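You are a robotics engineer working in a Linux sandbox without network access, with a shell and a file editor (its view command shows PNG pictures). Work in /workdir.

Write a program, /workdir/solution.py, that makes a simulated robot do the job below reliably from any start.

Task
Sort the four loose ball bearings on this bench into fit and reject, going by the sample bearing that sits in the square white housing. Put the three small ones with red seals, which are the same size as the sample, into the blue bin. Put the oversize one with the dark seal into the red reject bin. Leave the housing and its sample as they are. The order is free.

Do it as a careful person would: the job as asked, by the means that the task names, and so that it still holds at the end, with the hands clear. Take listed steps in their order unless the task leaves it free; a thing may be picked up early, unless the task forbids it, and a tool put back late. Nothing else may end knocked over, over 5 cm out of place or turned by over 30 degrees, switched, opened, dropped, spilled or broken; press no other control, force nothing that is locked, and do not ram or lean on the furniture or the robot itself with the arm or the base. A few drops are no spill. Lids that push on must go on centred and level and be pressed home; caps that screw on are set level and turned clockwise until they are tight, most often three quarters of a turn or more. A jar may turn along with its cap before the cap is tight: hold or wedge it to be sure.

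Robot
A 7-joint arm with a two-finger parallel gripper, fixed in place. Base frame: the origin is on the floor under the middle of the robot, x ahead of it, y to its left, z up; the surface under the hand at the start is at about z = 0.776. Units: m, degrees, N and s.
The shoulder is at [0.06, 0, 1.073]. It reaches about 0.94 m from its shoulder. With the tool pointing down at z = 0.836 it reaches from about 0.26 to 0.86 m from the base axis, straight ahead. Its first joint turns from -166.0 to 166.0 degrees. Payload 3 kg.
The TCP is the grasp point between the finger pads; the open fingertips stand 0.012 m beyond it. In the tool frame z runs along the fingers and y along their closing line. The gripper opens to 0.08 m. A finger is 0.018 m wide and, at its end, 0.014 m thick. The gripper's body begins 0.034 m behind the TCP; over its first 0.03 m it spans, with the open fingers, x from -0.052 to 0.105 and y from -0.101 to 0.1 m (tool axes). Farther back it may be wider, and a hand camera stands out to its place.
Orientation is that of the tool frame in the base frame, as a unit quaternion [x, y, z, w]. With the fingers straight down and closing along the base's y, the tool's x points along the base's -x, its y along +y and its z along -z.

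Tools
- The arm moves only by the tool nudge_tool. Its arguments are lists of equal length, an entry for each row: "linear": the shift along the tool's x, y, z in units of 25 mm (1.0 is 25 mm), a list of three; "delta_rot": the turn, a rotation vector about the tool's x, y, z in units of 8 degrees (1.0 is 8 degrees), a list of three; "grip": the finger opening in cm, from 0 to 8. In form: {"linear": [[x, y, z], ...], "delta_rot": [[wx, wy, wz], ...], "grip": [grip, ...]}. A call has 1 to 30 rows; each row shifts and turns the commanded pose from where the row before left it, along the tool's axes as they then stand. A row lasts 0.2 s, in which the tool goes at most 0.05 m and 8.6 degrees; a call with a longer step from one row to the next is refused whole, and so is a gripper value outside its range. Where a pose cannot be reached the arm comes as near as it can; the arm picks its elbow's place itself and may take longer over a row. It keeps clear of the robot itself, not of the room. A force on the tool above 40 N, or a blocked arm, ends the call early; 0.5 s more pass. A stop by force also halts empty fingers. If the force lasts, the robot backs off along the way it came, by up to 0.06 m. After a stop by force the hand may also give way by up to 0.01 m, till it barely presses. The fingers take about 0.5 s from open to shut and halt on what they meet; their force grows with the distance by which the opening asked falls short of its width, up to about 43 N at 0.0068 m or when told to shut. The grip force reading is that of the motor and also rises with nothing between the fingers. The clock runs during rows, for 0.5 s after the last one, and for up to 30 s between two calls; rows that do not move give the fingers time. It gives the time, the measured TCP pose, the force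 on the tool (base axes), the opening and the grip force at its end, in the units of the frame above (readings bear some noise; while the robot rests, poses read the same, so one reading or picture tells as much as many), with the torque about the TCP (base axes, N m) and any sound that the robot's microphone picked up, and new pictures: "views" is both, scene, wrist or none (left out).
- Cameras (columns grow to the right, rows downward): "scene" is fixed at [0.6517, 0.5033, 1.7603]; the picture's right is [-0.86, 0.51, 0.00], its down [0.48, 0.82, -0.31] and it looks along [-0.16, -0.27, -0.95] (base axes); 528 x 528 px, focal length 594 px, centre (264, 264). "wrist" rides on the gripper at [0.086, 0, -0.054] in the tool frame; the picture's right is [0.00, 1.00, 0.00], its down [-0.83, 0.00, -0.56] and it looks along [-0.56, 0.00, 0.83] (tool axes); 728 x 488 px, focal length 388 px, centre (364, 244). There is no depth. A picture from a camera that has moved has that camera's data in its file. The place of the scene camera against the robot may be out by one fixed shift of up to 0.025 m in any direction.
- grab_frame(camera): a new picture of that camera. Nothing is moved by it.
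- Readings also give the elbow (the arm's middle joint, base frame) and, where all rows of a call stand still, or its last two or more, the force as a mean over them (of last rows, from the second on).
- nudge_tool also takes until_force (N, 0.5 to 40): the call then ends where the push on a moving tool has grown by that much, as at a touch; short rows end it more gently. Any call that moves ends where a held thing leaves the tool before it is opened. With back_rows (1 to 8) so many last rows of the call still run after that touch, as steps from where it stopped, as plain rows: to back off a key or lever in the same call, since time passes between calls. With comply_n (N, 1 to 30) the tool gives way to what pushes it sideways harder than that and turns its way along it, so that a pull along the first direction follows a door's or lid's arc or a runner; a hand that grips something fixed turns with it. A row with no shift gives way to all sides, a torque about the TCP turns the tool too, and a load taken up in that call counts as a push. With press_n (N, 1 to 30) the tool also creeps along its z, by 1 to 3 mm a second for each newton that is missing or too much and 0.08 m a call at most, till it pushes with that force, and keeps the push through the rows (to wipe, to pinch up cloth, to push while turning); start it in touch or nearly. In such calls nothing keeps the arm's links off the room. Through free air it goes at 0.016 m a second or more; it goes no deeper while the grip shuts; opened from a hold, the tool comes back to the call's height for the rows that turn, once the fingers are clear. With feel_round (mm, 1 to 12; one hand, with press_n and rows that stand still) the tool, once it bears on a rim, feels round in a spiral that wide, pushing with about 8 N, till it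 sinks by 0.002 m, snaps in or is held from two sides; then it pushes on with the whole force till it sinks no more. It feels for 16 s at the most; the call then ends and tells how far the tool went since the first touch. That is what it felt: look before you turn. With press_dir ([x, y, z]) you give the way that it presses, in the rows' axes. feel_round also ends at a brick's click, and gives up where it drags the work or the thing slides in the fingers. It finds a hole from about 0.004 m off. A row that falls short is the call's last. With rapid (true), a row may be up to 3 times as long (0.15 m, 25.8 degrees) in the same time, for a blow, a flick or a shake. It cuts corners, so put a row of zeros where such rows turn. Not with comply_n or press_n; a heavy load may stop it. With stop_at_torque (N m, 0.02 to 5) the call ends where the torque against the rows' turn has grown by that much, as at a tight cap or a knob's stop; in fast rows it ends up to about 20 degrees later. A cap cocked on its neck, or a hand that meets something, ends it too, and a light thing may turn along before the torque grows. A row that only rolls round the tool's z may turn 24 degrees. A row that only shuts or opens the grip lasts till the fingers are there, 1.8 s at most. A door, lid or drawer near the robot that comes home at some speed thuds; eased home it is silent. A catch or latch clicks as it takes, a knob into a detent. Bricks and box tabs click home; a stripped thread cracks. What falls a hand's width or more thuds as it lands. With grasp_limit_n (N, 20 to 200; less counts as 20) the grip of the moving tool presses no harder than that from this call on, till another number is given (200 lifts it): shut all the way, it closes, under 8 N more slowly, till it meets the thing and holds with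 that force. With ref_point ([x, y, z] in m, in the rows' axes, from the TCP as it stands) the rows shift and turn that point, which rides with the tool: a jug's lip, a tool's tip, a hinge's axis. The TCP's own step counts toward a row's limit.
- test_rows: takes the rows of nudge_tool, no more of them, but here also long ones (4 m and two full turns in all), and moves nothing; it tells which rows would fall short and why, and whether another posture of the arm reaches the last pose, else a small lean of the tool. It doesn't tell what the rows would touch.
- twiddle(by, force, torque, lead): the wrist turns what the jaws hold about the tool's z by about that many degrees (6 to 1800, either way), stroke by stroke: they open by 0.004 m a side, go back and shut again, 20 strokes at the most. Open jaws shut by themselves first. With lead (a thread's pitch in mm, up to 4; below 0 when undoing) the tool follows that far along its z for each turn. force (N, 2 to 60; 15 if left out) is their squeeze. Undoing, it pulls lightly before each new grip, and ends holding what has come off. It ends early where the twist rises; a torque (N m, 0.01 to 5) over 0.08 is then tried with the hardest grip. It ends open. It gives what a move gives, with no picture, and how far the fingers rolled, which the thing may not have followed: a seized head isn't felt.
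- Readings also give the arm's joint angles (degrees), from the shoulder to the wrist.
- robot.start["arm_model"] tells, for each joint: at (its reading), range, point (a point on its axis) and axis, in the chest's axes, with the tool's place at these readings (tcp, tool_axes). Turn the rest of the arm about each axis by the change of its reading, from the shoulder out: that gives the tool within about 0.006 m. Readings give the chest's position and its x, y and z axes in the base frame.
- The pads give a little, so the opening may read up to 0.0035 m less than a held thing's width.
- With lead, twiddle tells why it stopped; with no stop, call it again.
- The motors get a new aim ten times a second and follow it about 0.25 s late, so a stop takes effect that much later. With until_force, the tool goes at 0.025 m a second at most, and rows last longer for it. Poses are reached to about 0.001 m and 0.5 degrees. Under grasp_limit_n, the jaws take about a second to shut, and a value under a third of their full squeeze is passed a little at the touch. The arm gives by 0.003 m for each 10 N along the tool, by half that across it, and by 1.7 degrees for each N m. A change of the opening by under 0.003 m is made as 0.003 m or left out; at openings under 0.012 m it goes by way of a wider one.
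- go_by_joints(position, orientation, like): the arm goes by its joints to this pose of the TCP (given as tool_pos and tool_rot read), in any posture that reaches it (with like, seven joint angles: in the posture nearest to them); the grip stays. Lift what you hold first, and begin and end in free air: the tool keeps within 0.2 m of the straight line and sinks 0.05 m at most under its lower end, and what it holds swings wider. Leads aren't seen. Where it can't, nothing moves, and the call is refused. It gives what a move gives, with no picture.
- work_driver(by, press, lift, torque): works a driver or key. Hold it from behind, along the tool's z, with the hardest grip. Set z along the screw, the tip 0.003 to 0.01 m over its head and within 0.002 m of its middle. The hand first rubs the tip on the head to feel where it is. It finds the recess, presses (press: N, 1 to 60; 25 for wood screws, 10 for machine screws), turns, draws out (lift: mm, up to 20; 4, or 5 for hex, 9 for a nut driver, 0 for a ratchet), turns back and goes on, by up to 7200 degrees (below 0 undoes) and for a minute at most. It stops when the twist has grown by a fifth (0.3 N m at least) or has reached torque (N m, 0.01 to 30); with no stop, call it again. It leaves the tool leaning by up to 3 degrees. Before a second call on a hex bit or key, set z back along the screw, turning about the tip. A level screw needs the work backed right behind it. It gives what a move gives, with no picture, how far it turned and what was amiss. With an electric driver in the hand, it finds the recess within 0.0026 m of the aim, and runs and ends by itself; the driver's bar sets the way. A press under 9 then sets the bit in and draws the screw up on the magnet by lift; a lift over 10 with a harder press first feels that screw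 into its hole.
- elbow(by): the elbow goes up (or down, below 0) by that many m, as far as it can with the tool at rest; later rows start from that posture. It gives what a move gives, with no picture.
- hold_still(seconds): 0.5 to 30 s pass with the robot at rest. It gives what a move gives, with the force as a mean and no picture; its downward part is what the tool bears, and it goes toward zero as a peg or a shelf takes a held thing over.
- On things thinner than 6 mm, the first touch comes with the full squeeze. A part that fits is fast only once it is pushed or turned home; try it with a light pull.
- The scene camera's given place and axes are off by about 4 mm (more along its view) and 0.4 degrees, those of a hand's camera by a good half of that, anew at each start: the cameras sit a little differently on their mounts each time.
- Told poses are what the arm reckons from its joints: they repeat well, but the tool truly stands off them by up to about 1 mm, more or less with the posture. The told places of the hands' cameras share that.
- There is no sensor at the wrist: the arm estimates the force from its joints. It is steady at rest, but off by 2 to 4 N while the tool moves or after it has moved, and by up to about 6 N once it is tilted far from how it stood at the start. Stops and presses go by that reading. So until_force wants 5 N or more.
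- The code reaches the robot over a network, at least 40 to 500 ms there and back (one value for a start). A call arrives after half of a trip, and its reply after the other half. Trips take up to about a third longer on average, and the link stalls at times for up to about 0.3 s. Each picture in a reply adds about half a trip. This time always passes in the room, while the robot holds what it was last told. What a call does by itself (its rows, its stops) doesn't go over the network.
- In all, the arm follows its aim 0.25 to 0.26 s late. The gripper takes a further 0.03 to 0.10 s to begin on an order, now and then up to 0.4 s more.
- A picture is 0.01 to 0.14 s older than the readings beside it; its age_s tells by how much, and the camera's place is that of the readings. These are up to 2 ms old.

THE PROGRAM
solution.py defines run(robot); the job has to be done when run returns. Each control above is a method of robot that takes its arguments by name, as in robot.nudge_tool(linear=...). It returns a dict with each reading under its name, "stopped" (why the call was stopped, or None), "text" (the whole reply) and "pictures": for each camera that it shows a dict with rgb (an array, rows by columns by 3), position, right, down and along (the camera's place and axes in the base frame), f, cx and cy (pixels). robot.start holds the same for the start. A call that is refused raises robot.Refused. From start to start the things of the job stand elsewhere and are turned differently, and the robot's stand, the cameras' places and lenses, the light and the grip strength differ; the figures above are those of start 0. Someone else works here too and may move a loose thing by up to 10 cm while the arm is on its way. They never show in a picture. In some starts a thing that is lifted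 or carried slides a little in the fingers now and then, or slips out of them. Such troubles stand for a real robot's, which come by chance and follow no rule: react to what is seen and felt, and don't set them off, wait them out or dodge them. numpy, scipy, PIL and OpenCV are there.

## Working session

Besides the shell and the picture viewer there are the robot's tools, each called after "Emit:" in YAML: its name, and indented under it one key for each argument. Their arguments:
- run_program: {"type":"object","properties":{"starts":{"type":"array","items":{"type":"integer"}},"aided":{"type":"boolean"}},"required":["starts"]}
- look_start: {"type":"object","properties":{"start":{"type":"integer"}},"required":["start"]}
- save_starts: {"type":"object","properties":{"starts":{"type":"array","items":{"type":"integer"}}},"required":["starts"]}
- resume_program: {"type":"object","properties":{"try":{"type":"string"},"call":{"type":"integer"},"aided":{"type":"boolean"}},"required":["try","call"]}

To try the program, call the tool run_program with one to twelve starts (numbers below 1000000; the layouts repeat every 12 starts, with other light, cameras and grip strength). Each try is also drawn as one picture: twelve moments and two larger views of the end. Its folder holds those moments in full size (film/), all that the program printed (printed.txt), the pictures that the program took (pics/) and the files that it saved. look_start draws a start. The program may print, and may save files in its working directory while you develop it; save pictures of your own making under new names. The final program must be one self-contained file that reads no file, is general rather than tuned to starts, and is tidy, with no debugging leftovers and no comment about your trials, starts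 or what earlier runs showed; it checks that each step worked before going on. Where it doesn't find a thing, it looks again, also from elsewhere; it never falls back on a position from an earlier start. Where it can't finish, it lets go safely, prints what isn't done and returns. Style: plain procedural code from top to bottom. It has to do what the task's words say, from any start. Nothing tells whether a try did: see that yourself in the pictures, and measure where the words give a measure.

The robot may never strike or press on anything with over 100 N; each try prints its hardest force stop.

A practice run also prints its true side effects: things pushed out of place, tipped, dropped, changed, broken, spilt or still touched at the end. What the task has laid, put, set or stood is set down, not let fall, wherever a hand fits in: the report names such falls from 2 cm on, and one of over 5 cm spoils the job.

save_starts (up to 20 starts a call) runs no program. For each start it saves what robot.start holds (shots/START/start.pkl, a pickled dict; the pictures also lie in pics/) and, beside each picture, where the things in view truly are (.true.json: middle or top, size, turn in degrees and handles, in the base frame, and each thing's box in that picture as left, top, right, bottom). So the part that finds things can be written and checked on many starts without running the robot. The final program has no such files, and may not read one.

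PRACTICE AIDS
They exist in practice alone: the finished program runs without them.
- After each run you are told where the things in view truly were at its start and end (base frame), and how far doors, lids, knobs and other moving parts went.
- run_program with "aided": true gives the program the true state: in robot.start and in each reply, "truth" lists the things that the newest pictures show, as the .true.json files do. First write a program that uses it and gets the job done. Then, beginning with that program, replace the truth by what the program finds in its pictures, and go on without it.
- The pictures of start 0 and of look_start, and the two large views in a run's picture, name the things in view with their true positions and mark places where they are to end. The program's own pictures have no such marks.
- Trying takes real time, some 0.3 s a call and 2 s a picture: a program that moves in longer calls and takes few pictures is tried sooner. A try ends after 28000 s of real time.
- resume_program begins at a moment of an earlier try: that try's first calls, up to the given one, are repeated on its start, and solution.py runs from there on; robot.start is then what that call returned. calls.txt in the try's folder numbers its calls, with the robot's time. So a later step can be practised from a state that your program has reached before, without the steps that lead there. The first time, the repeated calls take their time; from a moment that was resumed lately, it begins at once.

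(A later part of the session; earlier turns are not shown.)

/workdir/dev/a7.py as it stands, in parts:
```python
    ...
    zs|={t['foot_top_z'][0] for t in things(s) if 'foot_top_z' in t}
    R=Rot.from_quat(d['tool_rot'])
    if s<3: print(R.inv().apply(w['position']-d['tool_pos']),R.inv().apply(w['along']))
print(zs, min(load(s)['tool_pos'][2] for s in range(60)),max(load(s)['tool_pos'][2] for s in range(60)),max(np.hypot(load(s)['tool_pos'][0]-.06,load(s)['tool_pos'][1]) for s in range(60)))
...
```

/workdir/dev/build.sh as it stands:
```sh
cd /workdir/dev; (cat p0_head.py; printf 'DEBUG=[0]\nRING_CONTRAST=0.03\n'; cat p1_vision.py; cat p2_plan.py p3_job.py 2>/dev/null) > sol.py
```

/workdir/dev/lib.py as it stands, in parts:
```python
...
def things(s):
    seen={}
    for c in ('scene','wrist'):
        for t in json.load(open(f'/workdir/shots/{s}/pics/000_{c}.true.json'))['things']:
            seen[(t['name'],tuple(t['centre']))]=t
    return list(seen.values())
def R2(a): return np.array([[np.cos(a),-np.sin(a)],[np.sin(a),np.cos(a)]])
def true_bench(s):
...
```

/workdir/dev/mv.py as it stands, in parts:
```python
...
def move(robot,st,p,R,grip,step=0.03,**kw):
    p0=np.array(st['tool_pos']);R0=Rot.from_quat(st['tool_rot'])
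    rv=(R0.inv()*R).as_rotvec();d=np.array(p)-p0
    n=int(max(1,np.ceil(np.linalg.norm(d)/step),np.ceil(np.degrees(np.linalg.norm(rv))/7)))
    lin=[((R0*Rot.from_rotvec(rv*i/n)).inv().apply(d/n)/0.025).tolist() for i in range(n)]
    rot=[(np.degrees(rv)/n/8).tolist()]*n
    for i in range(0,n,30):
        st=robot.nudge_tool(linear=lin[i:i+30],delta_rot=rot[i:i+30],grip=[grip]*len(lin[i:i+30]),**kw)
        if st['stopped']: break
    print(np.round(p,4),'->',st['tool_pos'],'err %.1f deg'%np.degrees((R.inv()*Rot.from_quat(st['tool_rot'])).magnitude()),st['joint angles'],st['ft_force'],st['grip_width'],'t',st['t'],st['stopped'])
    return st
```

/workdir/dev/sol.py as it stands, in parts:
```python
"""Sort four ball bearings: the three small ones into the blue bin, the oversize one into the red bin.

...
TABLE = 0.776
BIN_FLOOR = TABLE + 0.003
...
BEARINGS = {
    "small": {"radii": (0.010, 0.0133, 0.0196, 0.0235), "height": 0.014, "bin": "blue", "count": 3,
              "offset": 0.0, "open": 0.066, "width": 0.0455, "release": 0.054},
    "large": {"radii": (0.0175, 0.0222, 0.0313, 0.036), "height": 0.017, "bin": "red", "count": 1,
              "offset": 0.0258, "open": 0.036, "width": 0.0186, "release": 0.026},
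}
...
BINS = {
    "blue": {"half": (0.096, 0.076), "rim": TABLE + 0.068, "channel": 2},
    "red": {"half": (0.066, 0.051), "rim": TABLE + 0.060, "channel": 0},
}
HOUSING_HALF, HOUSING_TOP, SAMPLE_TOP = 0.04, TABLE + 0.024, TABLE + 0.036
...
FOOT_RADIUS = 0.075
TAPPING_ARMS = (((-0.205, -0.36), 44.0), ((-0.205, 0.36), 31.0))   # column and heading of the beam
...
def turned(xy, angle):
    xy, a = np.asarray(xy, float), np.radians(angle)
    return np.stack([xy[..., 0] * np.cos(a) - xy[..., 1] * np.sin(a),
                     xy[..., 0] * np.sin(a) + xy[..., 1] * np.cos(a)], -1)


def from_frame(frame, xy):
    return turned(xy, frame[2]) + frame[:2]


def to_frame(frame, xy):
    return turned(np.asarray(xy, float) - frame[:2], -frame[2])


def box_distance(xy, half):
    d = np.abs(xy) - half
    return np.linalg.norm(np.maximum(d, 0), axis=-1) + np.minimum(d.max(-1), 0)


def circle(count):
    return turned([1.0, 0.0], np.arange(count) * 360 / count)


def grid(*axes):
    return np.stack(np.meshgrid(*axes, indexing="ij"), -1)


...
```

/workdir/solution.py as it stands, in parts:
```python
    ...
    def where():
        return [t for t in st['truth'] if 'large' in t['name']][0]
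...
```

```bash
cd /workdir/dev; cat > p2_plan.py <<'E'
# ---------------------------------------------------------------- shape of the robot

SHOULDER = np.array([0.06, 0.0])
LINKS = ((0, 0.333, 0), (0, 0, -90), (0, 0.316, 90), (0.0825, 0, 90), (-0.0825, 0.384, -90), (0, 0, 90), (0.088, 0, 90))
JOINT_SIGN = np.array([1, 1, 1, -1, 1, -1, 1])
JOINT_LOW = np.array([-164, -99, -164, 30, -164, -33, -209])   # the elbow is straight at 27
JOINT_HIGH = np.array([164, 99, 164, 174, 164, 179, 119])
FINGERS_DOWN = np.diag([-1.0, 1.0, -1.0])
CAMERA_IN_TOOL = np.array([0.086, 0.0, -0.055])

# Spheres round the arm (link, x, y, z, radius) and round wrist and hand (tool frame).
ARM = np.array([
    (2, 0, 0, -0.16, 0.062), (2, 0, 0, -0.1, 0.06), (2, 0.04, 0.03, -0.04, 0.06), (2, 0.0825, 0.02, 0, 0.057),
    (2, 0.0825, 0.06, 0, 0.057), (3, 0, 0, 0.02, 0.057), (3, 0, 0, 0.06, 0.057), (3, -0.04, 0.04, 0.03, 0.06),
    (3, -0.0825, 0.09, 0, 0.06), (4, 0, 0, -0.24, 0.058), (4, 0, 0.015, -0.2, 0.056), (4, 0, 0.05, -0.165, 0.046),
    (4, 0, 0.075, -0.125, 0.042), (4, 0, 0.088, -0.085, 0.04), (4, 0, 0.088, -0.045, 0.044), (4, 0, 0.086, 0, 0.048),
    (4, 0, 0.045, 0, 0.05), (5, 0, 0, 0.008, 0.053), (5, 0.045, 0.012, 0.005, 0.053)])
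WRIST = np.array(
    [(0, 0, z, 0.047) for z in (-0.245, -0.215, -0.185, -0.155, -0.13)]
    + [(0, y, z, 0.03) for y in (-0.08, -0.04, 0, 0.04, 0.08) for z in (-0.052, -0.088)]
    + [(0, -0.06, -0.128, 0.034), (0.092, 0, -0.063, 0.023), (-0.037, 0, -0.063, 0.028),
       (0, -0.048, -0.008, 0.024), (0, 0.048, -0.008, 0.024)])
# Points on the hand's body, on the block at its back and on the camera with its strut.
HAND = np.array(
    [(x, y, -0.034) for x in (-0.0175, 0.0175) for y in np.linspace(-0.097, 0.097, 19)]
    + [(s * x, y, z) for s in (-1, 1) for x, z in ((0.0195, -0.048), (0.022, -0.07), (0.025, -0.1))
       for y in np.linspace(-0.101, 0.101, 9)]
    + [(0, y, z) for y in (-0.101, 0.101) for z in (-0.038, -0.06)]
    + [(x, y, -0.044) for x in (-0.052, -0.042, -0.032) for y in (-0.016, 0, 0.016)]
    + [(-0.052, y, z) for y in (-0.016, 0.016) for z in (-0.062, -0.08)]
    + [(x, y, z) for x, z in ((0.075, -0.058), (0.085, -0.052), (0.096, -0.045), (0.103, -0.056), (0.11, -0.067))
       for y in (-0.014, 0, 0.014)]
    + [(x, 0, -0.061 - 0.4 * (0.08 - x)) for x in (0.035, 0.045, 0.055, 0.065)]
    + [(*(0.046 * d), z) for d in circle(8) for z in (-0.105, -0.14)])


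def hand_points(opening):
    finger = ((0, 0.009, 0.012), (0.014, 0.009, 0.012), (0.014, 0.009, -0.007), (0.02, 0.01, -0.015),
              (0.026, 0.0105, -0.023), (0.026, 0.0105, -0.033))
    return np.vstack([HAND, [(a * x, b * (opening / 2 + y), z) for y, x, z in finger for a in (-1, 1) for b in (-1, 1)]])


def tool_axes(poses):
    angles = np.asarray(poses, float)[..., 3:]
    matrix = Rotation.from_euler("ZYX", angles.reshape(-1, 3), degrees=True).as_matrix()
    return matrix.reshape(angles.shape + (3,)) @ FINGERS_DOWN


def in_base(poses, points):
    return points @ np.swapaxes(tool_axes(poses), -1, -2) + np.asarray(poses)[..., None, :3]


def heading(xy):
    return np.degrees(np.arctan2(xy[1] - SHOULDER[1], xy[0] - SHOULDER[0]))


def pose_of(state):
    """The measured pose, its yaw counted the way the last joint is wound."""
    angles = Rotation.from_matrix(Rotation.from_quat(state["tool_rot"]).as_matrix() @ FINGERS_DOWN).as_euler("ZYX", True)
    wound = heading(state["tool_pos"]) - state["joint angles"][6]
    angles[0] = wound + (angles[0] - wound + 180) % 360 - 180
    return np.array([*state["tool_pos"], *angles])


def link_frames(joints):
    """Frames of the seven links and of the tool, for rows of joint angles."""
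    angles = np.radians(joints * JOINT_SIGN + (0, 0, 0, 0, 0, 180, 0))
    frame = np.eye(4)
    frame[:3, 3] = (*SHOULDER, 0.74)
    frames = []
    for (a, d, twist), c, s in zip(LINKS, np.cos(angles).T, np.sin(angles).T):
        ct, st = np.cos(np.radians(twist)), np.sin(np.radians(twist))
        step = np.tile([[0, 0, 0, a], [0, 0, -st, -st * d], [0, 0, ct, ct * d], [0, 0, 0, 1]], (len(joints), 1, 1))
        step[:, :3, 0] = np.stack([c, s * ct, s * st], -1)
        step[:, :3, 1] = np.stack([-s, c * ct, c * st], -1)
        frame = frame @ step
        frames.append(frame)
    frames.append(frame @ [[-1, 0, 0, 0], [0, -1, 0, 0], [0, 0, 1, 0.207], [0, 0, 0, 1]])
    return np.stack(frames, 1)


def follow(joints, paths):
    """Joint angles and link frames along paths (path, step, pose), moving the joints least, as the arm does."""
    joints = np.tile(np.asarray(joints, float), (len(paths), 1))
    all_joints, all_frames, frames = [], [], link_frames(joints)
    for position, axes in zip(np.swapaxes(paths[..., :3], 0, 1), np.swapaxes(tool_axes(paths), 0, 1)):
        for _ in range(2):
            tool, spin = frames[:, 7, :3], frames[:, :7, :3, 2] * JOINT_SIGN[:, None]
            error = np.hstack([position - tool[..., 3], np.cross(tool[..., :3], axes, axis=1).sum(2) / 2])
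            rates = np.concatenate([np.cross(spin, tool[:, None, :, 3] - frames[:, :7, :3, 3]), spin], -1)
            solved = np.linalg.solve(np.swapaxes(rates, 1, 2) @ rates + 2e-5 * np.eye(6), error[..., None])
            joints = joints + np.clip(np.degrees((rates @ solved)[..., 0]), -20, 20)
            frames = link_frames(joints)
        all_joints.append(joints)
        all_frames.append(frames)
    return np.stack(all_joints, 1), np.stack(all_frames, 1)


# ---------------------------------------------------------------- room to move

MAP_HALF = 700          # the height maps have millimetre cells round the bench's middle
TIP_GAP = 0.003         # kept between the fingertips and the bench
TRAVEL = BINS["blue"]["rim"] + 0.022   # lowest point of hand and load on the way
OVER_BEAMS = 1.25       # tool height at which the fingers pass over the tapping arms
LEAST_ROOM = 0.010      # to the tapping arms


def overhead(bench):
    """Tapping arms and camera pole as upright prisms: two ends of the axis, radius, bottom, top."""
    prisms = [((-0.165, 0.175), (-0.165, 0.175), 0.025, 0.74, 2.5)]
    for column, angle in TAPPING_ARMS if bench is not None else ():
        foot, start, hose, elbow = from_frame(bench, column + turned([(0, 0), (0, -0.003), (0.35, -0.01), (0.56, -0.003)], angle))
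        prisms += [(start, elbow, 0.053, 1.024, 1.205), (hose, elbow, 0.06, 1.15, 1.5),
                   (foot, foot, 0.038, TABLE, 1.03), (foot, foot, 0.047, TABLE, 0.865)]
    return prisms


def room(bench, centres, radii):
    """Least gap between a set of spheres (last axis but one) and the things overhead."""
    least = np.inf
    for a, b, radius, bottom, top in overhead(bench):
        axis, x, y = np.subtract(b, a), centres[..., 0] - a[0], centres[..., 1] - a[1]
        t = np.clip((x * axis[0] + y * axis[1]) / max(axis @ axis, 1e-9), 0, 1)
        side = np.hypot(x - t * axis[0], y - t * axis[1]) - radius
        height = np.maximum(bottom - centres[..., 2], centres[..., 2] - top)
        gap = np.hypot(np.maximum(side, 0), np.maximum(height, 0)) + np.minimum(np.maximum(side, height), 0)
        least = np.minimum(least, (gap - radii).min(-1))
    return least


def wrist_room(bench, poses):
    return room(bench, in_base(poses, WRIST[:, :3]), WRIST[:, 3])


def crowding(gap):
    return np.where(gap < LEAST_ROOM, 1000, 0) + 400 * np.maximum(0.03 - gap, 0)


def cells(world, xy):
    index = np.clip(np.rint((xy - world["bench"][:2]) * 1000).astype(np.int32) + MAP_HALF, 0, 2 * MAP_HALF)
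    return index[..., 0], index[..., 1]


def height_map(world, margin, gap, without=None):
    """How low a point may go over each place, with a margin beside things and a gap above them."""
    heights = np.full((2 * MAP_HALF + 1,) * 2, TABLE + gap, np.float32)

    def draw(outline, z):
        cv2.fillConvexPoly(heights, np.stack(cells(world, outline)[::-1], -1), z + gap)

    def rectangle(frame, half):
        return from_frame(frame, np.array([(1, 1), (-1, 1), (-1, -1), (1, -1)]) * half)

    for column, _ in TAPPING_ARMS:
        draw(from_frame(world["bench"], column) + (FOOT_RADIUS + margin) * circle(24), TABLE + 0.022)
    if world["housing"] is not None:
        draw(rectangle(world["housing"], HOUSING_HALF + margin + 0.004), HOUSING_TOP)
        draw(world["housing"][:2] + (0.028 + margin) * circle(24), SAMPLE_TOP + 0.004)
    for name, frame in world["bins"].items():
        draw(rectangle(frame, np.add(BINS[name]["half"], 0.003 + margin)), BINS[name]["rim"])
        draw(rectangle(frame, np.add(BINS[name]["half"], -0.003 - margin)), BIN_FLOOR)
    for bearing in world["bearings"]:
        if bearing is not without:
            disc = np.zeros_like(heights)
            outline = bearing["face"][:2] + (BEARINGS[bearing["kind"]]["radii"][3] + margin) * circle(24)
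            cv2.fillConvexPoly(disc, np.stack(cells(world, outline)[::-1], -1), bearing["face"][2] + gap)
            heights = np.maximum(heights, disc)
    return heights


def steps(routes, length=0.03, angle=7.0):
    """Routes (route, waypoint, pose) cut into short steps."""
    parts = []
    for a, b in zip(np.swapaxes(routes, 0, 1), np.swapaxes(routes, 0, 1)[1:]):
        count = max(np.linalg.norm((b - a)[:, :3], axis=1).max() / length, np.abs(b - a)[:, 3:].sum(1).max() / angle)
        parts.append(np.swapaxes(np.linspace(a, b, int(count) + 2)[1:], 0, 1))
    return np.concatenate(parts, 1)


def route_costs(world, joints, routes, points, heights, shun):
    """Cost of each route (1000 or more if it cannot be gone) and the joint angles at its end."""
    paths = steps(routes)
    angles, frames = follow(joints, paths)
    links = frames[:, :, ARM[:, 0].astype(int), :3]
    spheres = np.einsum("...sij,sj->...si", links[..., :3], ARM[:, 1:4]) + links[..., 3]
    gaps = np.minimum(room(world["bench"], spheres, ARM[:, 4]), wrist_room(world["bench"], paths))
    leaving = np.logical_and.accumulate(np.diff(gaps, axis=1, prepend=gaps[:, :1]) > -0.001, axis=1)
    gaps = np.where(leaving & (np.arange(gaps.shape[1]) < gaps.shape[1] - 1), np.maximum(gaps, 0.03), gaps)
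    play = np.minimum(angles - JOINT_LOW, JOINT_HIGH - angles)[:, 1:].min((1, 2), initial=99)
    cost = crowding(gaps.min(1)) + np.where(play < 7, 1000, 0) + 0.4 * np.maximum(20 - play, 0)
    cost += 1000 * (np.linalg.norm(frames[:, :, 7, :3, 3] - paths[..., :3], axis=-1).max(1) > 0.003)
    undersides = spheres[..., 9:, None, :] + ARM[9:, 4, None, None] * [(*(0.7 * d), -1) for d in circle(4)]
    for cloud in (in_base(paths, points), undersides.reshape(*paths.shape[:2], -1, 3)):
        sunk = (heights[cells(world, cloud[..., :2])] - cloud[..., 2]).max(2)
        cost += 1000 * (sunk > np.maximum(sunk[:, :1], 0) + 0.0005).any(1)
    for frame, half in shun:
        cost += 250 * np.clip(0.045 - box_distance(to_frame(frame, paths[..., :2]), half), 0, 0.06).max(1)
    legs = np.diff(routes, axis=1)
    cost += np.maximum(np.linalg.norm(legs[..., :3], axis=-1) * 4, np.abs(legs[..., 3:]).sum(-1) / 60).sum(1)
    return cost, angles[:, -1]


def plan_route(world, joints, head, tails, tail_costs, points, without=None, shun=()):
    """The best way from the waypoints of head to those of one of the tails, straight or by a via point."""
    if not len(tails):
        return None
    heights = height_map(world, 0.002, 0.0, without)
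    start, goals = head[-1], tails[:, 0]
    vias = from_frame(world["bench"], [(0.02, 0.14), (0.06, 0.04), (-0.06, 0.0), (-0.14, 0.08), (0.1, 0.2), (-0.14, -0.08)])
    middles = [[]]
    for via in vias:
        before, between, after = np.tile(start, (len(goals), 1)), (start + goals) / 2, goals.copy()
        before[:, :2] = between[:, :2] = after[:, :2] = via
        middles += [[between], [before, after]]
    best = None
    for middle in middles:
        routes = np.concatenate([np.tile(head, (len(goals), 1, 1)), *(m[:, None] for m in middle), tails], 1)
        cost, ends = route_costs(world, joints, routes, points, heights, shun)
        total = cost + tail_costs
        i = total.argmin()
        if total[i] < (1000 if best is None else best["cost"]):
            best = {"cost": total[i], "route": routes[i], "joints": ends[i], "choice": i, "way": cost[i]}
        if best is not None and best["cost"] < tail_costs.min() + 6:
            break
    return best


def spread(poses, costs, count):
    """Indices of the cheapest poses, no two of them turned alike."""
    chosen, open_ = [], costs < 1000
    while open_.any() and len(chosen) < count:
        chosen.append(np.flatnonzero(open_)[costs[open_].argmin()])
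        open_ &= (np.abs(poses[:, 3:] - poses[chosen[-1], 3:]) > (14, 4, 7)).any(1)
    return np.array(chosen, int)


def raised(poses, points):
    """The poses lifted to travel height."""
    lifted = np.array(poses, float)
    lifted[..., 2] += np.maximum(TRAVEL - in_base(poses, points)[..., 2].min(-1), 0)
    return lifted


def hovers(world, poses, points):
    """Where to hover over each pose; under a beam the hand leans further while it is up."""
    plain, leaning = raised(poses, points), poses.copy()
    leaning[:, 4:] *= 1 + 10 / np.maximum(np.hypot(*poses[:, 4:].T), 10)[:, None]
    leaning = raised(leaning, points)
    gap, gap_leaning = wrist_room(world["bench"], plain), wrist_room(world["bench"], leaning)
    lean = (gap < 0.02) & (gap_leaning > gap)
    return np.where(lean[:, None], leaning, plain), np.minimum(np.where(lean, gap_leaning, gap), wrist_room(world["bench"], poses))


def within_reach(poses):
    """Whether the wrist's middle can lie near enough to the shoulder."""
    back = -tool_axes(poses)[..., 2]
    reach = poses[:, :3] + 0.207 * back - (*SHOULDER, 1.073)
    along = np.sum(reach * back, 1)
    return np.hypot(along, np.sqrt(np.sum(reach * reach, 1) - along ** 2) - 0.088) < 0.715


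def orientations(xy, pitches, rolls):
    yaws = 10 * np.round(heading(xy) / 10) + np.arange(-100, 201, 10)
    return np.array([(0, 0, 0, *angles) for angles in itertools.product(yaws, pitches, rolls)], float)


def grasp_poses(world, bearing, turns, side):
    """Poses that take the bearing as deep as things allow, and the height of pad that then lies on it."""
    spec, poses = BEARINGS[bearing["kind"]], turns.copy()
    lean = 0.004 * np.sin(np.radians(poses[:, 4])) * (spec["offset"] > 0)
    poses[:, :2] = bearing["face"][:2] + turned(np.stack([lean, np.full(len(poses), side * spec["offset"])], -1), poses[:, 3])
    poses[:, 2] = 0
    cloud = in_base(poses, hand_points(spec["open"]))
    heights = np.maximum(height_map(world, 0.004, TIP_GAP, bearing), bearing["face"][2] - spec["height"] + TIP_GAP)
    poses[:, 2] = (heights[cells(world, cloud[..., :2])] - cloud[..., 2]).max(1)
    tips = in_base(poses, np.array([[(x, y * spec["width"] / 2, 0.012) for x in (-0.009, 0.009)] for y in (-1, 1)]).reshape(4, 3))
    return poses, bearing["face"][2] - tips[..., 2].reshape(-1, 2, 2).min(2).max(1)


def load_points(bearing, grasp):
    """The bearing's middle and its edges in the frame of the tool that takes it at this pose."""
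    spec, (x, y, top) = BEARINGS[bearing["kind"]], bearing["face"]
    edges = [(*((x, y) + spec["radii"][3] * d), z) for d in circle(20) for z in (top, top - spec["height"])]
    return (np.array([(x, y, top - spec["height"] / 2)] + edges) - grasp[:3]) @ tool_axes(grasp)


def plan_grasp(world, joints, start, bearing, side, failed):
    """Route to the hover pose and down round the bearing. Grasps like the failed ones come last."""
    spec = BEARINGS[bearing["kind"]]
    pitches = np.arange(-25, 36 if spec["offset"] else 46, 5)
    turns = orientations(bearing["face"], pitches, (-14, -7, 0, 7, 14) if bearing["bin"] else (0,))
    poses, overlap = grasp_poses(world, bearing, turns, side)
    points = hand_points(spec["open"])
    above = raised(poses, np.vstack([points, (0, 0, 0.016)]))
    cost = crowding(np.minimum(wrist_room(world["bench"], poses), wrist_room(world["bench"], above)))
    cost += 1000 * (overlap < 0.006) + 1000 * ~within_reach(poses) + 3000 * (spec["height"] - TIP_GAP - overlap)
    cost += 0.15 * np.abs(poses[:, 4]) + 0.004 * poses[:, 4] ** 2 + 0.3 * np.abs(poses[:, 5])
    cloud = in_base(poses, points)
    cost += np.minimum(3 * (world["clutter"][cells(world, cloud[..., :2])] > cloud[..., 2]).sum(1), 20)
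    roomy = (height_map(world, 0.012, 0.0, bearing)[cells(world, cloud[..., :2])] < cloud[..., 2]).all(1)
    cost += 4 * ~roomy
    for pose in failed:
        if np.linalg.norm(pose[:2] - bearing["face"][:2]) < 0.04:
            cost += 15 * (np.abs(poses[:, 3] - pose[3]) < 35)
    chosen = spread(poses, cost + np.abs(poses[:, 3] - start[3]) / 60, 40)
    tails = np.stack([above, poses], 1)[chosen]
    return plan_route(world, joints, start[None], tails, cost[chosen], points, bearing)


def plan_place(world, joints, head, bearing, load):
    """Route from the waypoints of head to a free spot in the bearing's bin, as near its floor as the rim allows."""
    spec = BEARINGS[bearing["kind"]]
    frame, half = world["bins"][spec["bin"]], np.array(BINS[spec["bin"]]["half"])
    points = np.vstack([hand_points(spec["release"]), load])
    turns = orientations(frame, np.arange(-42, 43, 6), (-20, -14, -10, -6, 0, 6, 10, 14, 20))
    cloud = in_base(turns, points)
    middle = cloud[:, -len(load)]
    bearing_tilt = np.degrees(np.arccos(np.clip((cloud[:, -2, 2] - cloud[:, -1, 2]) / spec["height"], -1, 1)))
    turn_cost = 0.08 * bearing_tilt + 0.003 * bearing_tilt ** 2 + 0.06 * np.abs(turns[:, 4:]).sum(1)
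    turn_cost += np.abs(turns[:, 3] - head[-1][3]) / 40
    offsets = np.rint((cloud - middle[:, None])[..., :2] * 1000).astype(np.int32) @ (2 * MAP_HALF + 1, 1)
    maps = [height_map(world, margin, 0.0025, bearing).ravel() for margin in (0.004, 0.008)]
    free = half - spec["radii"][3] - 0.009
    poses, costs, falls = [], [], []
    for local in grid(np.linspace(-1, 1, 11), np.linspace(-1, 1, 7)).reshape(-1, 2) * free:
        spot = from_frame(frame, local)
        index = offsets + np.dot(cells(world, spot), (2 * MAP_HALF + 1, 1))
        z, z_roomy = ((heights.take(index, mode="clip") - cloud[..., 2]).max(1) for heights in maps)
        fall = z + middle[:, 2] - BIN_FLOOR - spec["height"] / 2
        cost = turn_cost + 700 * np.maximum(fall - 0.007, 0) + 800 * np.maximum(fall - 0.016, 0) + 1000 * (fall > 0.043)
        cost += np.minimum(300 * (z_roomy - z), 3) + (30 * (free[0] - abs(local[0])) if spec["count"] > 1 else 0)
        for other in world["bearings"]:
            if other is not bearing:
                gap = np.linalg.norm(other["face"][:2] - spot) - spec["radii"][3] - BEARINGS[other["kind"]]["radii"][3]
                cost += 25 * (gap < 0.005) + 300 * np.clip(0.012 - gap, 0, 0.012)
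        poses.append(np.column_stack([spot - middle[:, :2], z, turns[:, 3:]]))
        costs.append(cost)
        falls.append(fall)
    poses, costs = np.array(poses), np.array(costs)
    gaps = np.full(costs.shape, -1.0)
    gaps[costs < 1000] = room(world["bench"], in_base(poses[costs < 1000], WRIST[:3, :3]), WRIST[:3, 3])
    best = (costs + crowding(gaps)).argsort(0)[:2], np.arange(len(turns))
    poses, costs, falls = poses[best].reshape(-1, 6), costs[best].ravel(), np.array(falls)[best].ravel()
    above, gaps = hovers(world, poses, points)
    costs += 1000 * ~within_reach(poses)
    chosen = spread(poses, costs + crowding(gaps), 40)
    shun = [(f, BINS[name]["half"]) for name, f in world["bins"].items() if name != spec["bin"]]
    shun += [(world["housing"], (HOUSING_HALF,) * 2)] if world["housing"] is not None else []
    plan = plan_route(world, joints, head, np.stack([above, poses], 1)[chosen], costs[chosen], points, bearing, shun)
    return plan and dict(plan, fall=falls[chosen[plan["choice"]]])


def plan_job(world, joints, start, bearing, failed):
    """The grasp after which the bearing can also be put in its bin, or None."""
    options = []
    for side in (1, -1) if BEARINGS[bearing["kind"]]["offset"] else (0,):
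        avoid = list(failed)
        for _ in range(3):
            grasp = plan_grasp(world, joints, start, bearing, side, avoid)
            if grasp is None:
                break
            down = grasp["route"][-1]
            place = plan_place(world, grasp["joints"], grasp["route"][:-3:-1], bearing, load_points(bearing, down))
            if place is not None:
                options.append(dict(grasp, side=side, total=grasp["cost"] + place["cost"], place=place))
                break
            avoid.append(down)
    return min(options, key=lambda o: o["total"], default=None)

E
sh build.sh; cat > t2.py <<'E'
from lib import *
import sol,time,sys
np.set_printoptions(suppress=True,linewidth=200)
def world_of(s):
    o,a=true_bench(s);tb=np.array([*(o+R2(a)@[0.07,-0.3]),np.degrees(a)])
    w=dict(bench=tb,housing=np.array([*o,np.degrees(a)]),bins={},bearings=[],clutter=np.zeros((1401,1401),np.float32))
    for t in things(s):
        if 'bin' in t['name']: w['bins']['blue' if 'parts' in t['name'] else 'red']=np.array([*t['centre'][:2],t['yaw']+90])
        if 'ball' in t['name']: w['bearings'].append(dict(kind=t['name'][:5],face=np.array([*t['centre'][:2],t['foot_top_z'][1]]),bin=None))
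    return w
def home(w):
    p=np.array([*sol.from_frame(w['bench'],(-0.08,0.08)),1.25,w['bench'][2],15,0])
    h=sol.heading(p);q0=np.array([h,-17,0,129.4,0,67.6,h-p[3]]);F=sol.link_frames(q0[None])[0,7]
    p0=np.array([*F[:3,3],p[3],0,0])
    return p,sol.follow(q0,sol.steps(np.array([[p0,p]])))[0][0,-1]
if __name__=='__main__':
  for s in map(int,sys.argv[1:]):
    w=world_of(s);p,q=home(w);print('layout',s,np.round(q))
    for b in sorted(w['bearings'],key=lambda b:np.linalg.norm(b['face'][:2]-sol.SHOULDER)):
        t0=time.time();j=sol.plan_job(w,q,p,b,[])
        if j is None: print('  NONE',b);continue
        g=j['route'][-1];pl=j['place'];e=pl['route'][-1]
        print('  %s r%.3f'%(b['kind'],np.linalg.norm(b['face'][:2]-sol.SHOULDER)),j['side'],'grasp',np.round([g[3]-sol.heading(g),*g[4:]]),len(j['route']),'c %.0f/%.0f'%(j['cost'],j['way']),'q4 %.0f'%j['joints'][3],'place',np.round([e[3]-sol.heading(e),*e[4:]]),len(pl['route']),'c %.0f/%.0f fall %.0f'%(pl['cost'],pl['way'],pl['fall']*1000),'%.1fs'%(time.time()-t0))
        c=sol.in_base(e,sol.load_points(b,g))[0];b['face']=np.array([*c[:2],0.779+sol.BEARINGS[b['kind']]['height']]);b['bin']='x'
E
(python3 t2.py 0 1 2 3 4 5 > /tmp/a.txt 2>&1 & python3 t2.py 6 7 8 9 10 11 > /tmp/b.txt 2>&1; wait); cat /tmp/a.txt /tmp/b.txt
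```

```text
layout 0 [ 23.   4.  -2.  85.   6. 105.  22.]
  small r0.659 0 grasp [-46. -15.   0.] 3 c 6/3 q4 109 place [-88.   0.  10.] 4 c 8/2 fall 9 2.2s
  small r0.735 0 grasp [-22.   0.   0.] 3 c 2/2 q4 77 place [ 47.   0. -10.] 4 c 7/2 fall 7 1.9s
  small r0.801 0 grasp [ 65. -10.   0.] 3 c 4/2 q4 51 place [70. -6. 10.] 5 c 6/3 fall 7 1.8s
  large r0.805 -1 grasp [-87.   0.   0.] 3 c 2/2 q4 57 place [-56.   0.   0.] 4 c 5/2 fall 11 3.6s
layout 1 [-55.  -8.   1.  99.  -2. 104. -10.]
  small r0.580 0 grasp [-34.  -5.   0.] 3 c 3/2 q4 123 place [-58.  -6. -10.] 4 c 11/5 fall 7 2.9s
  small r0.593 0 grasp [-6.  0.  0.] 3 c 2/2 q4 117 place [ 59.   0. -10.] 5 c 11/6 fall 8 1.9s
  NONE {'kind': 'small', 'face': array([ 0.702, -0.425,  0.79 ]), 'bin': None}
  large r0.778 -1 grasp [-72. -15.   0.] 5 c 7/4 q4 75 place [  2. -24. -10.] 5 c 36/10 fall 24 14.3s
layout 2 [ 50.  11.  -0.  76.   1. 108.   5.]
  small r0.723 0 grasp [-50. -10.   0.] 3 c 5/3 q4 88 place [-45.  -6. -10.] 4 c 6/2 fall 7 2.2s
  small r0.747 0 grasp [-16.   0.   0.] 3 c 2/2 q4 73 place [-28.   0.   6.] 4 c 7/2 fall 11 2.2s
  large r0.847 -1 grasp [167.  25.   0.] 5 c 11/5 q4 54 place [164.  12.   0.] 4 c 12/5 fall 12 6.0s
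  small r0.891 0 grasp [190.  40.   0.] 4 c 21/9 q4 38 place [180.  30.  20.] 4 c 16/3 fall 12 2.7s
layout 3 [ 69.  -2.  -2.  93.   6. 103.  22.]
  small r0.675 0 grasp [-57.   0.   0.] 3 c 2/2 q4 96 place [-74.   0.  10.] 4 c 5/2 fall 7 1.9s
  small r0.713 0 grasp [-33.   0.   0.] 3 c 2/2 q4 85 place [-70.   0. -10.] 4 c 7/2 fall 9 2.0s
  large r0.781 -1 grasp [-96.  -5.   0.] 4 c 3/2 q4 68 place [66. 12.  0.] 5 c 20/8 fall 14 7.2s
  small r0.876 0 grasp [188.  35.   0.] 4 c 15/5 q4 48 place [ 83.  18. -14.] 4 c 16/3 fall 10 2.9s
layout 4 [ 51.   0.  -1.  89.   1. 105.   5.]
  small r0.642 0 grasp [-30.   0.   0.] 3 c 2/2 q4 105 place [-78.   0. -10.] 4 c 6/2 fall 7 2.0s
  small r0.716 0 grasp [-21.   0.   0.] 3 c 2/2 q4 84 place [-70.   0.  10.] 4 c 10/2 fall 8 1.8s
  large r0.746 1 grasp [-43. -15.   0.] 4 c 5/2 q4 79 place [-12. -24.   0.] 4 c 24/10 fall 19 5.8s
  small r0.798 0 grasp [-22.  -5.   0.] 3 c 3/2 q4 55 place [ 57.   0. -10.] 4 c 11/3 fall 7 1.9s
layout 5 [ 51.   0.  -1.  89.   1. 105.   5.]
  small r0.650 0 grasp [-27. -15.   0.] 3 c 7/3 q4 113 place [-49.  -6. -10.] 4 c 6/2 fall 8 1.8s
  small r0.658 0 grasp [-15.   0.   0.] 3 c 2/2 q4 101 place [-28.   0.  10.] 4 c 5/2 fall 8 1.8s
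  small r0.771 0 grasp [-23.   0.   0.] 3 c 2/2 q4 61 place [ -7.  -6. -10.] 4 c 9/2 fall 8 1.5s
  large r0.807 -1 grasp [138.  25.   0.] 5 c 12/5 q4 60 place [132.  12.   0.] 5 c 14/7 fall 12 7.7s
layout 6 [ 45.  -0.  -0.  90.   0. 105.   0.]
  small r0.644 0 grasp [-25.   0.   0.] 3 c 2/2 q4 105 place [-13.   0. -10.] 4 c 4/2 fall 7 2.2s
  small r0.680 0 grasp [-67. -10.   0.] 3 c 5/3 q4 98 place [-40.   0.  10.] 4 c 6/2 fall 8 1.8s
  large r0.787 1 grasp [-52. -10.   0.] 3 c 4/2 q4 51 place [-49. -12.   0.] 4 c 10/4 fall 14 6.5s
  small r0.791 0 grasp [38. -5.  0.] 3 c 3/2 q4 57 place [-2.  0. 10.] 4 c 9/2 fall 7 1.6s
layout 7 [ 51.   0.  -1.  89.   1. 105.   5.]
  small r0.627 0 grasp [-37.  -5.   0.] 3 c 3/2 q4 112 place [-49.   0. -10.] 4 c 6/2 fall 7 1.6s
  small r0.670 0 grasp [-19.   0.   0.] 3 c 2/2 q4 98 place [-45.   0.  10.] 4 c 9/3 fall 8 1.7s
  small r0.748 0 grasp [-68.  10.   0.] 4 c 6/4 q4 66 place [-57.   0.   6.] 4 c 9/2 fall 10 2.7s
  large r0.786 -1 grasp [-96.  -5.   0.] 3 c 3/2 q4 66 place [6. 0. 0.] 4 c 9/5 fall 10 3.8s
layout 8 [ 51.   0.  -1.  89.   1. 105.   6.]
  small r0.610 0 grasp [-36.  -5.   0.] 3 c 3/2 q4 116 place [17.  0. 10.] 4 c 7/2 fall 7 1.7s
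  small r0.682 0 grasp [-21.   0.   0.] 3 c 2/2 q4 94 place [ 16.   0. -10.] 4 c 9/2 fall 8 1.8s
  small r0.742 0 grasp [-68.  10.   0.] 4 c 10/8 q4 69 place [-89.   6.  10.] 4 c 13/5 fall 9 2.9s
  large r0.813 -1 grasp [-73. -10.   0.] 5 c 5/3 q4 57 place [28.  0.  0.] 5 c 8/4 fall 9 5.4s
layout 9 [  1.  -3.  -0.  94.   0. 105.   1.]
  small r0.574 0 grasp [-10.   0.   0.] 3 c 2/2 q4 121 place [-69.   0. -10.] 4 c 10/5 fall 7 1.9s
  small r0.663 0 grasp [-36.   5.   0.] 3 c 3/2 q4 96 place [-73.   6.  14.] 4 c 12/5 fall 9 2.9s
  small r0.758 0 grasp [-60.  10.   0.] 4 c 6/4 q4 58 place [ 46.   6. -10.] 4 c 14/4 fall 9 2.5s
  large r0.763 1 grasp [-56. -10.   0.] 4 c 5/3 q4 64 place [-74.  -6.   0.] 5 c 11/6 fall 11 7.5s
layout 10 [ 45.  -0.  -0.  90.   0. 105.   0.]
  small r0.615 0 grasp [-31.  -5.   0.] 3 c 3/2 q4 115 place [-13.   0. -10.] 4 c 8/5 fall 7 2.0s
  small r0.649 0 grasp [-13.   0.   0.] 3 c 2/2 q4 103 place [-2.  0.  6.] 4 c 9/3 fall 11 2.1s
  large r0.746 1 grasp [-38. -20.   0.] 4 c 9/4 q4 84 place [-37. -18.   0.] 4 c 10/3 fall 15 4.7s
  small r0.843 0 grasp [-34. -25.   0.] 4 c 9/2 q4 53 place [  7. -12.  -6.] 4 c 17/5 fall 14 2.1s
layout 11 [  1.   6.  -0.  82.   0. 107.   1.]
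  small r0.653 0 grasp [-4.  0.  0.] 3 c 2/2 q4 102 place [-60.   0. -10.] 4 c 6/2 fall 7 1.9s
  small r0.740 0 grasp [45.  0.  0.] 3 c 2/2 q4 75 place [ 83.  -6. -10.] 4 c 9/2 fall 8 1.8s
  large r0.745 1 grasp [-27.   0.   0.] 3 c 2/2 q4 69 place [-22. -18.   0.] 4 c 19/6 fall 18 7.2s
  small r0.832 0 grasp [ 24. -15.   0.] 3 c 6/3 q4 49 place [86.  0. -6.] 5 c 11/2 fall 9 2.0s
```

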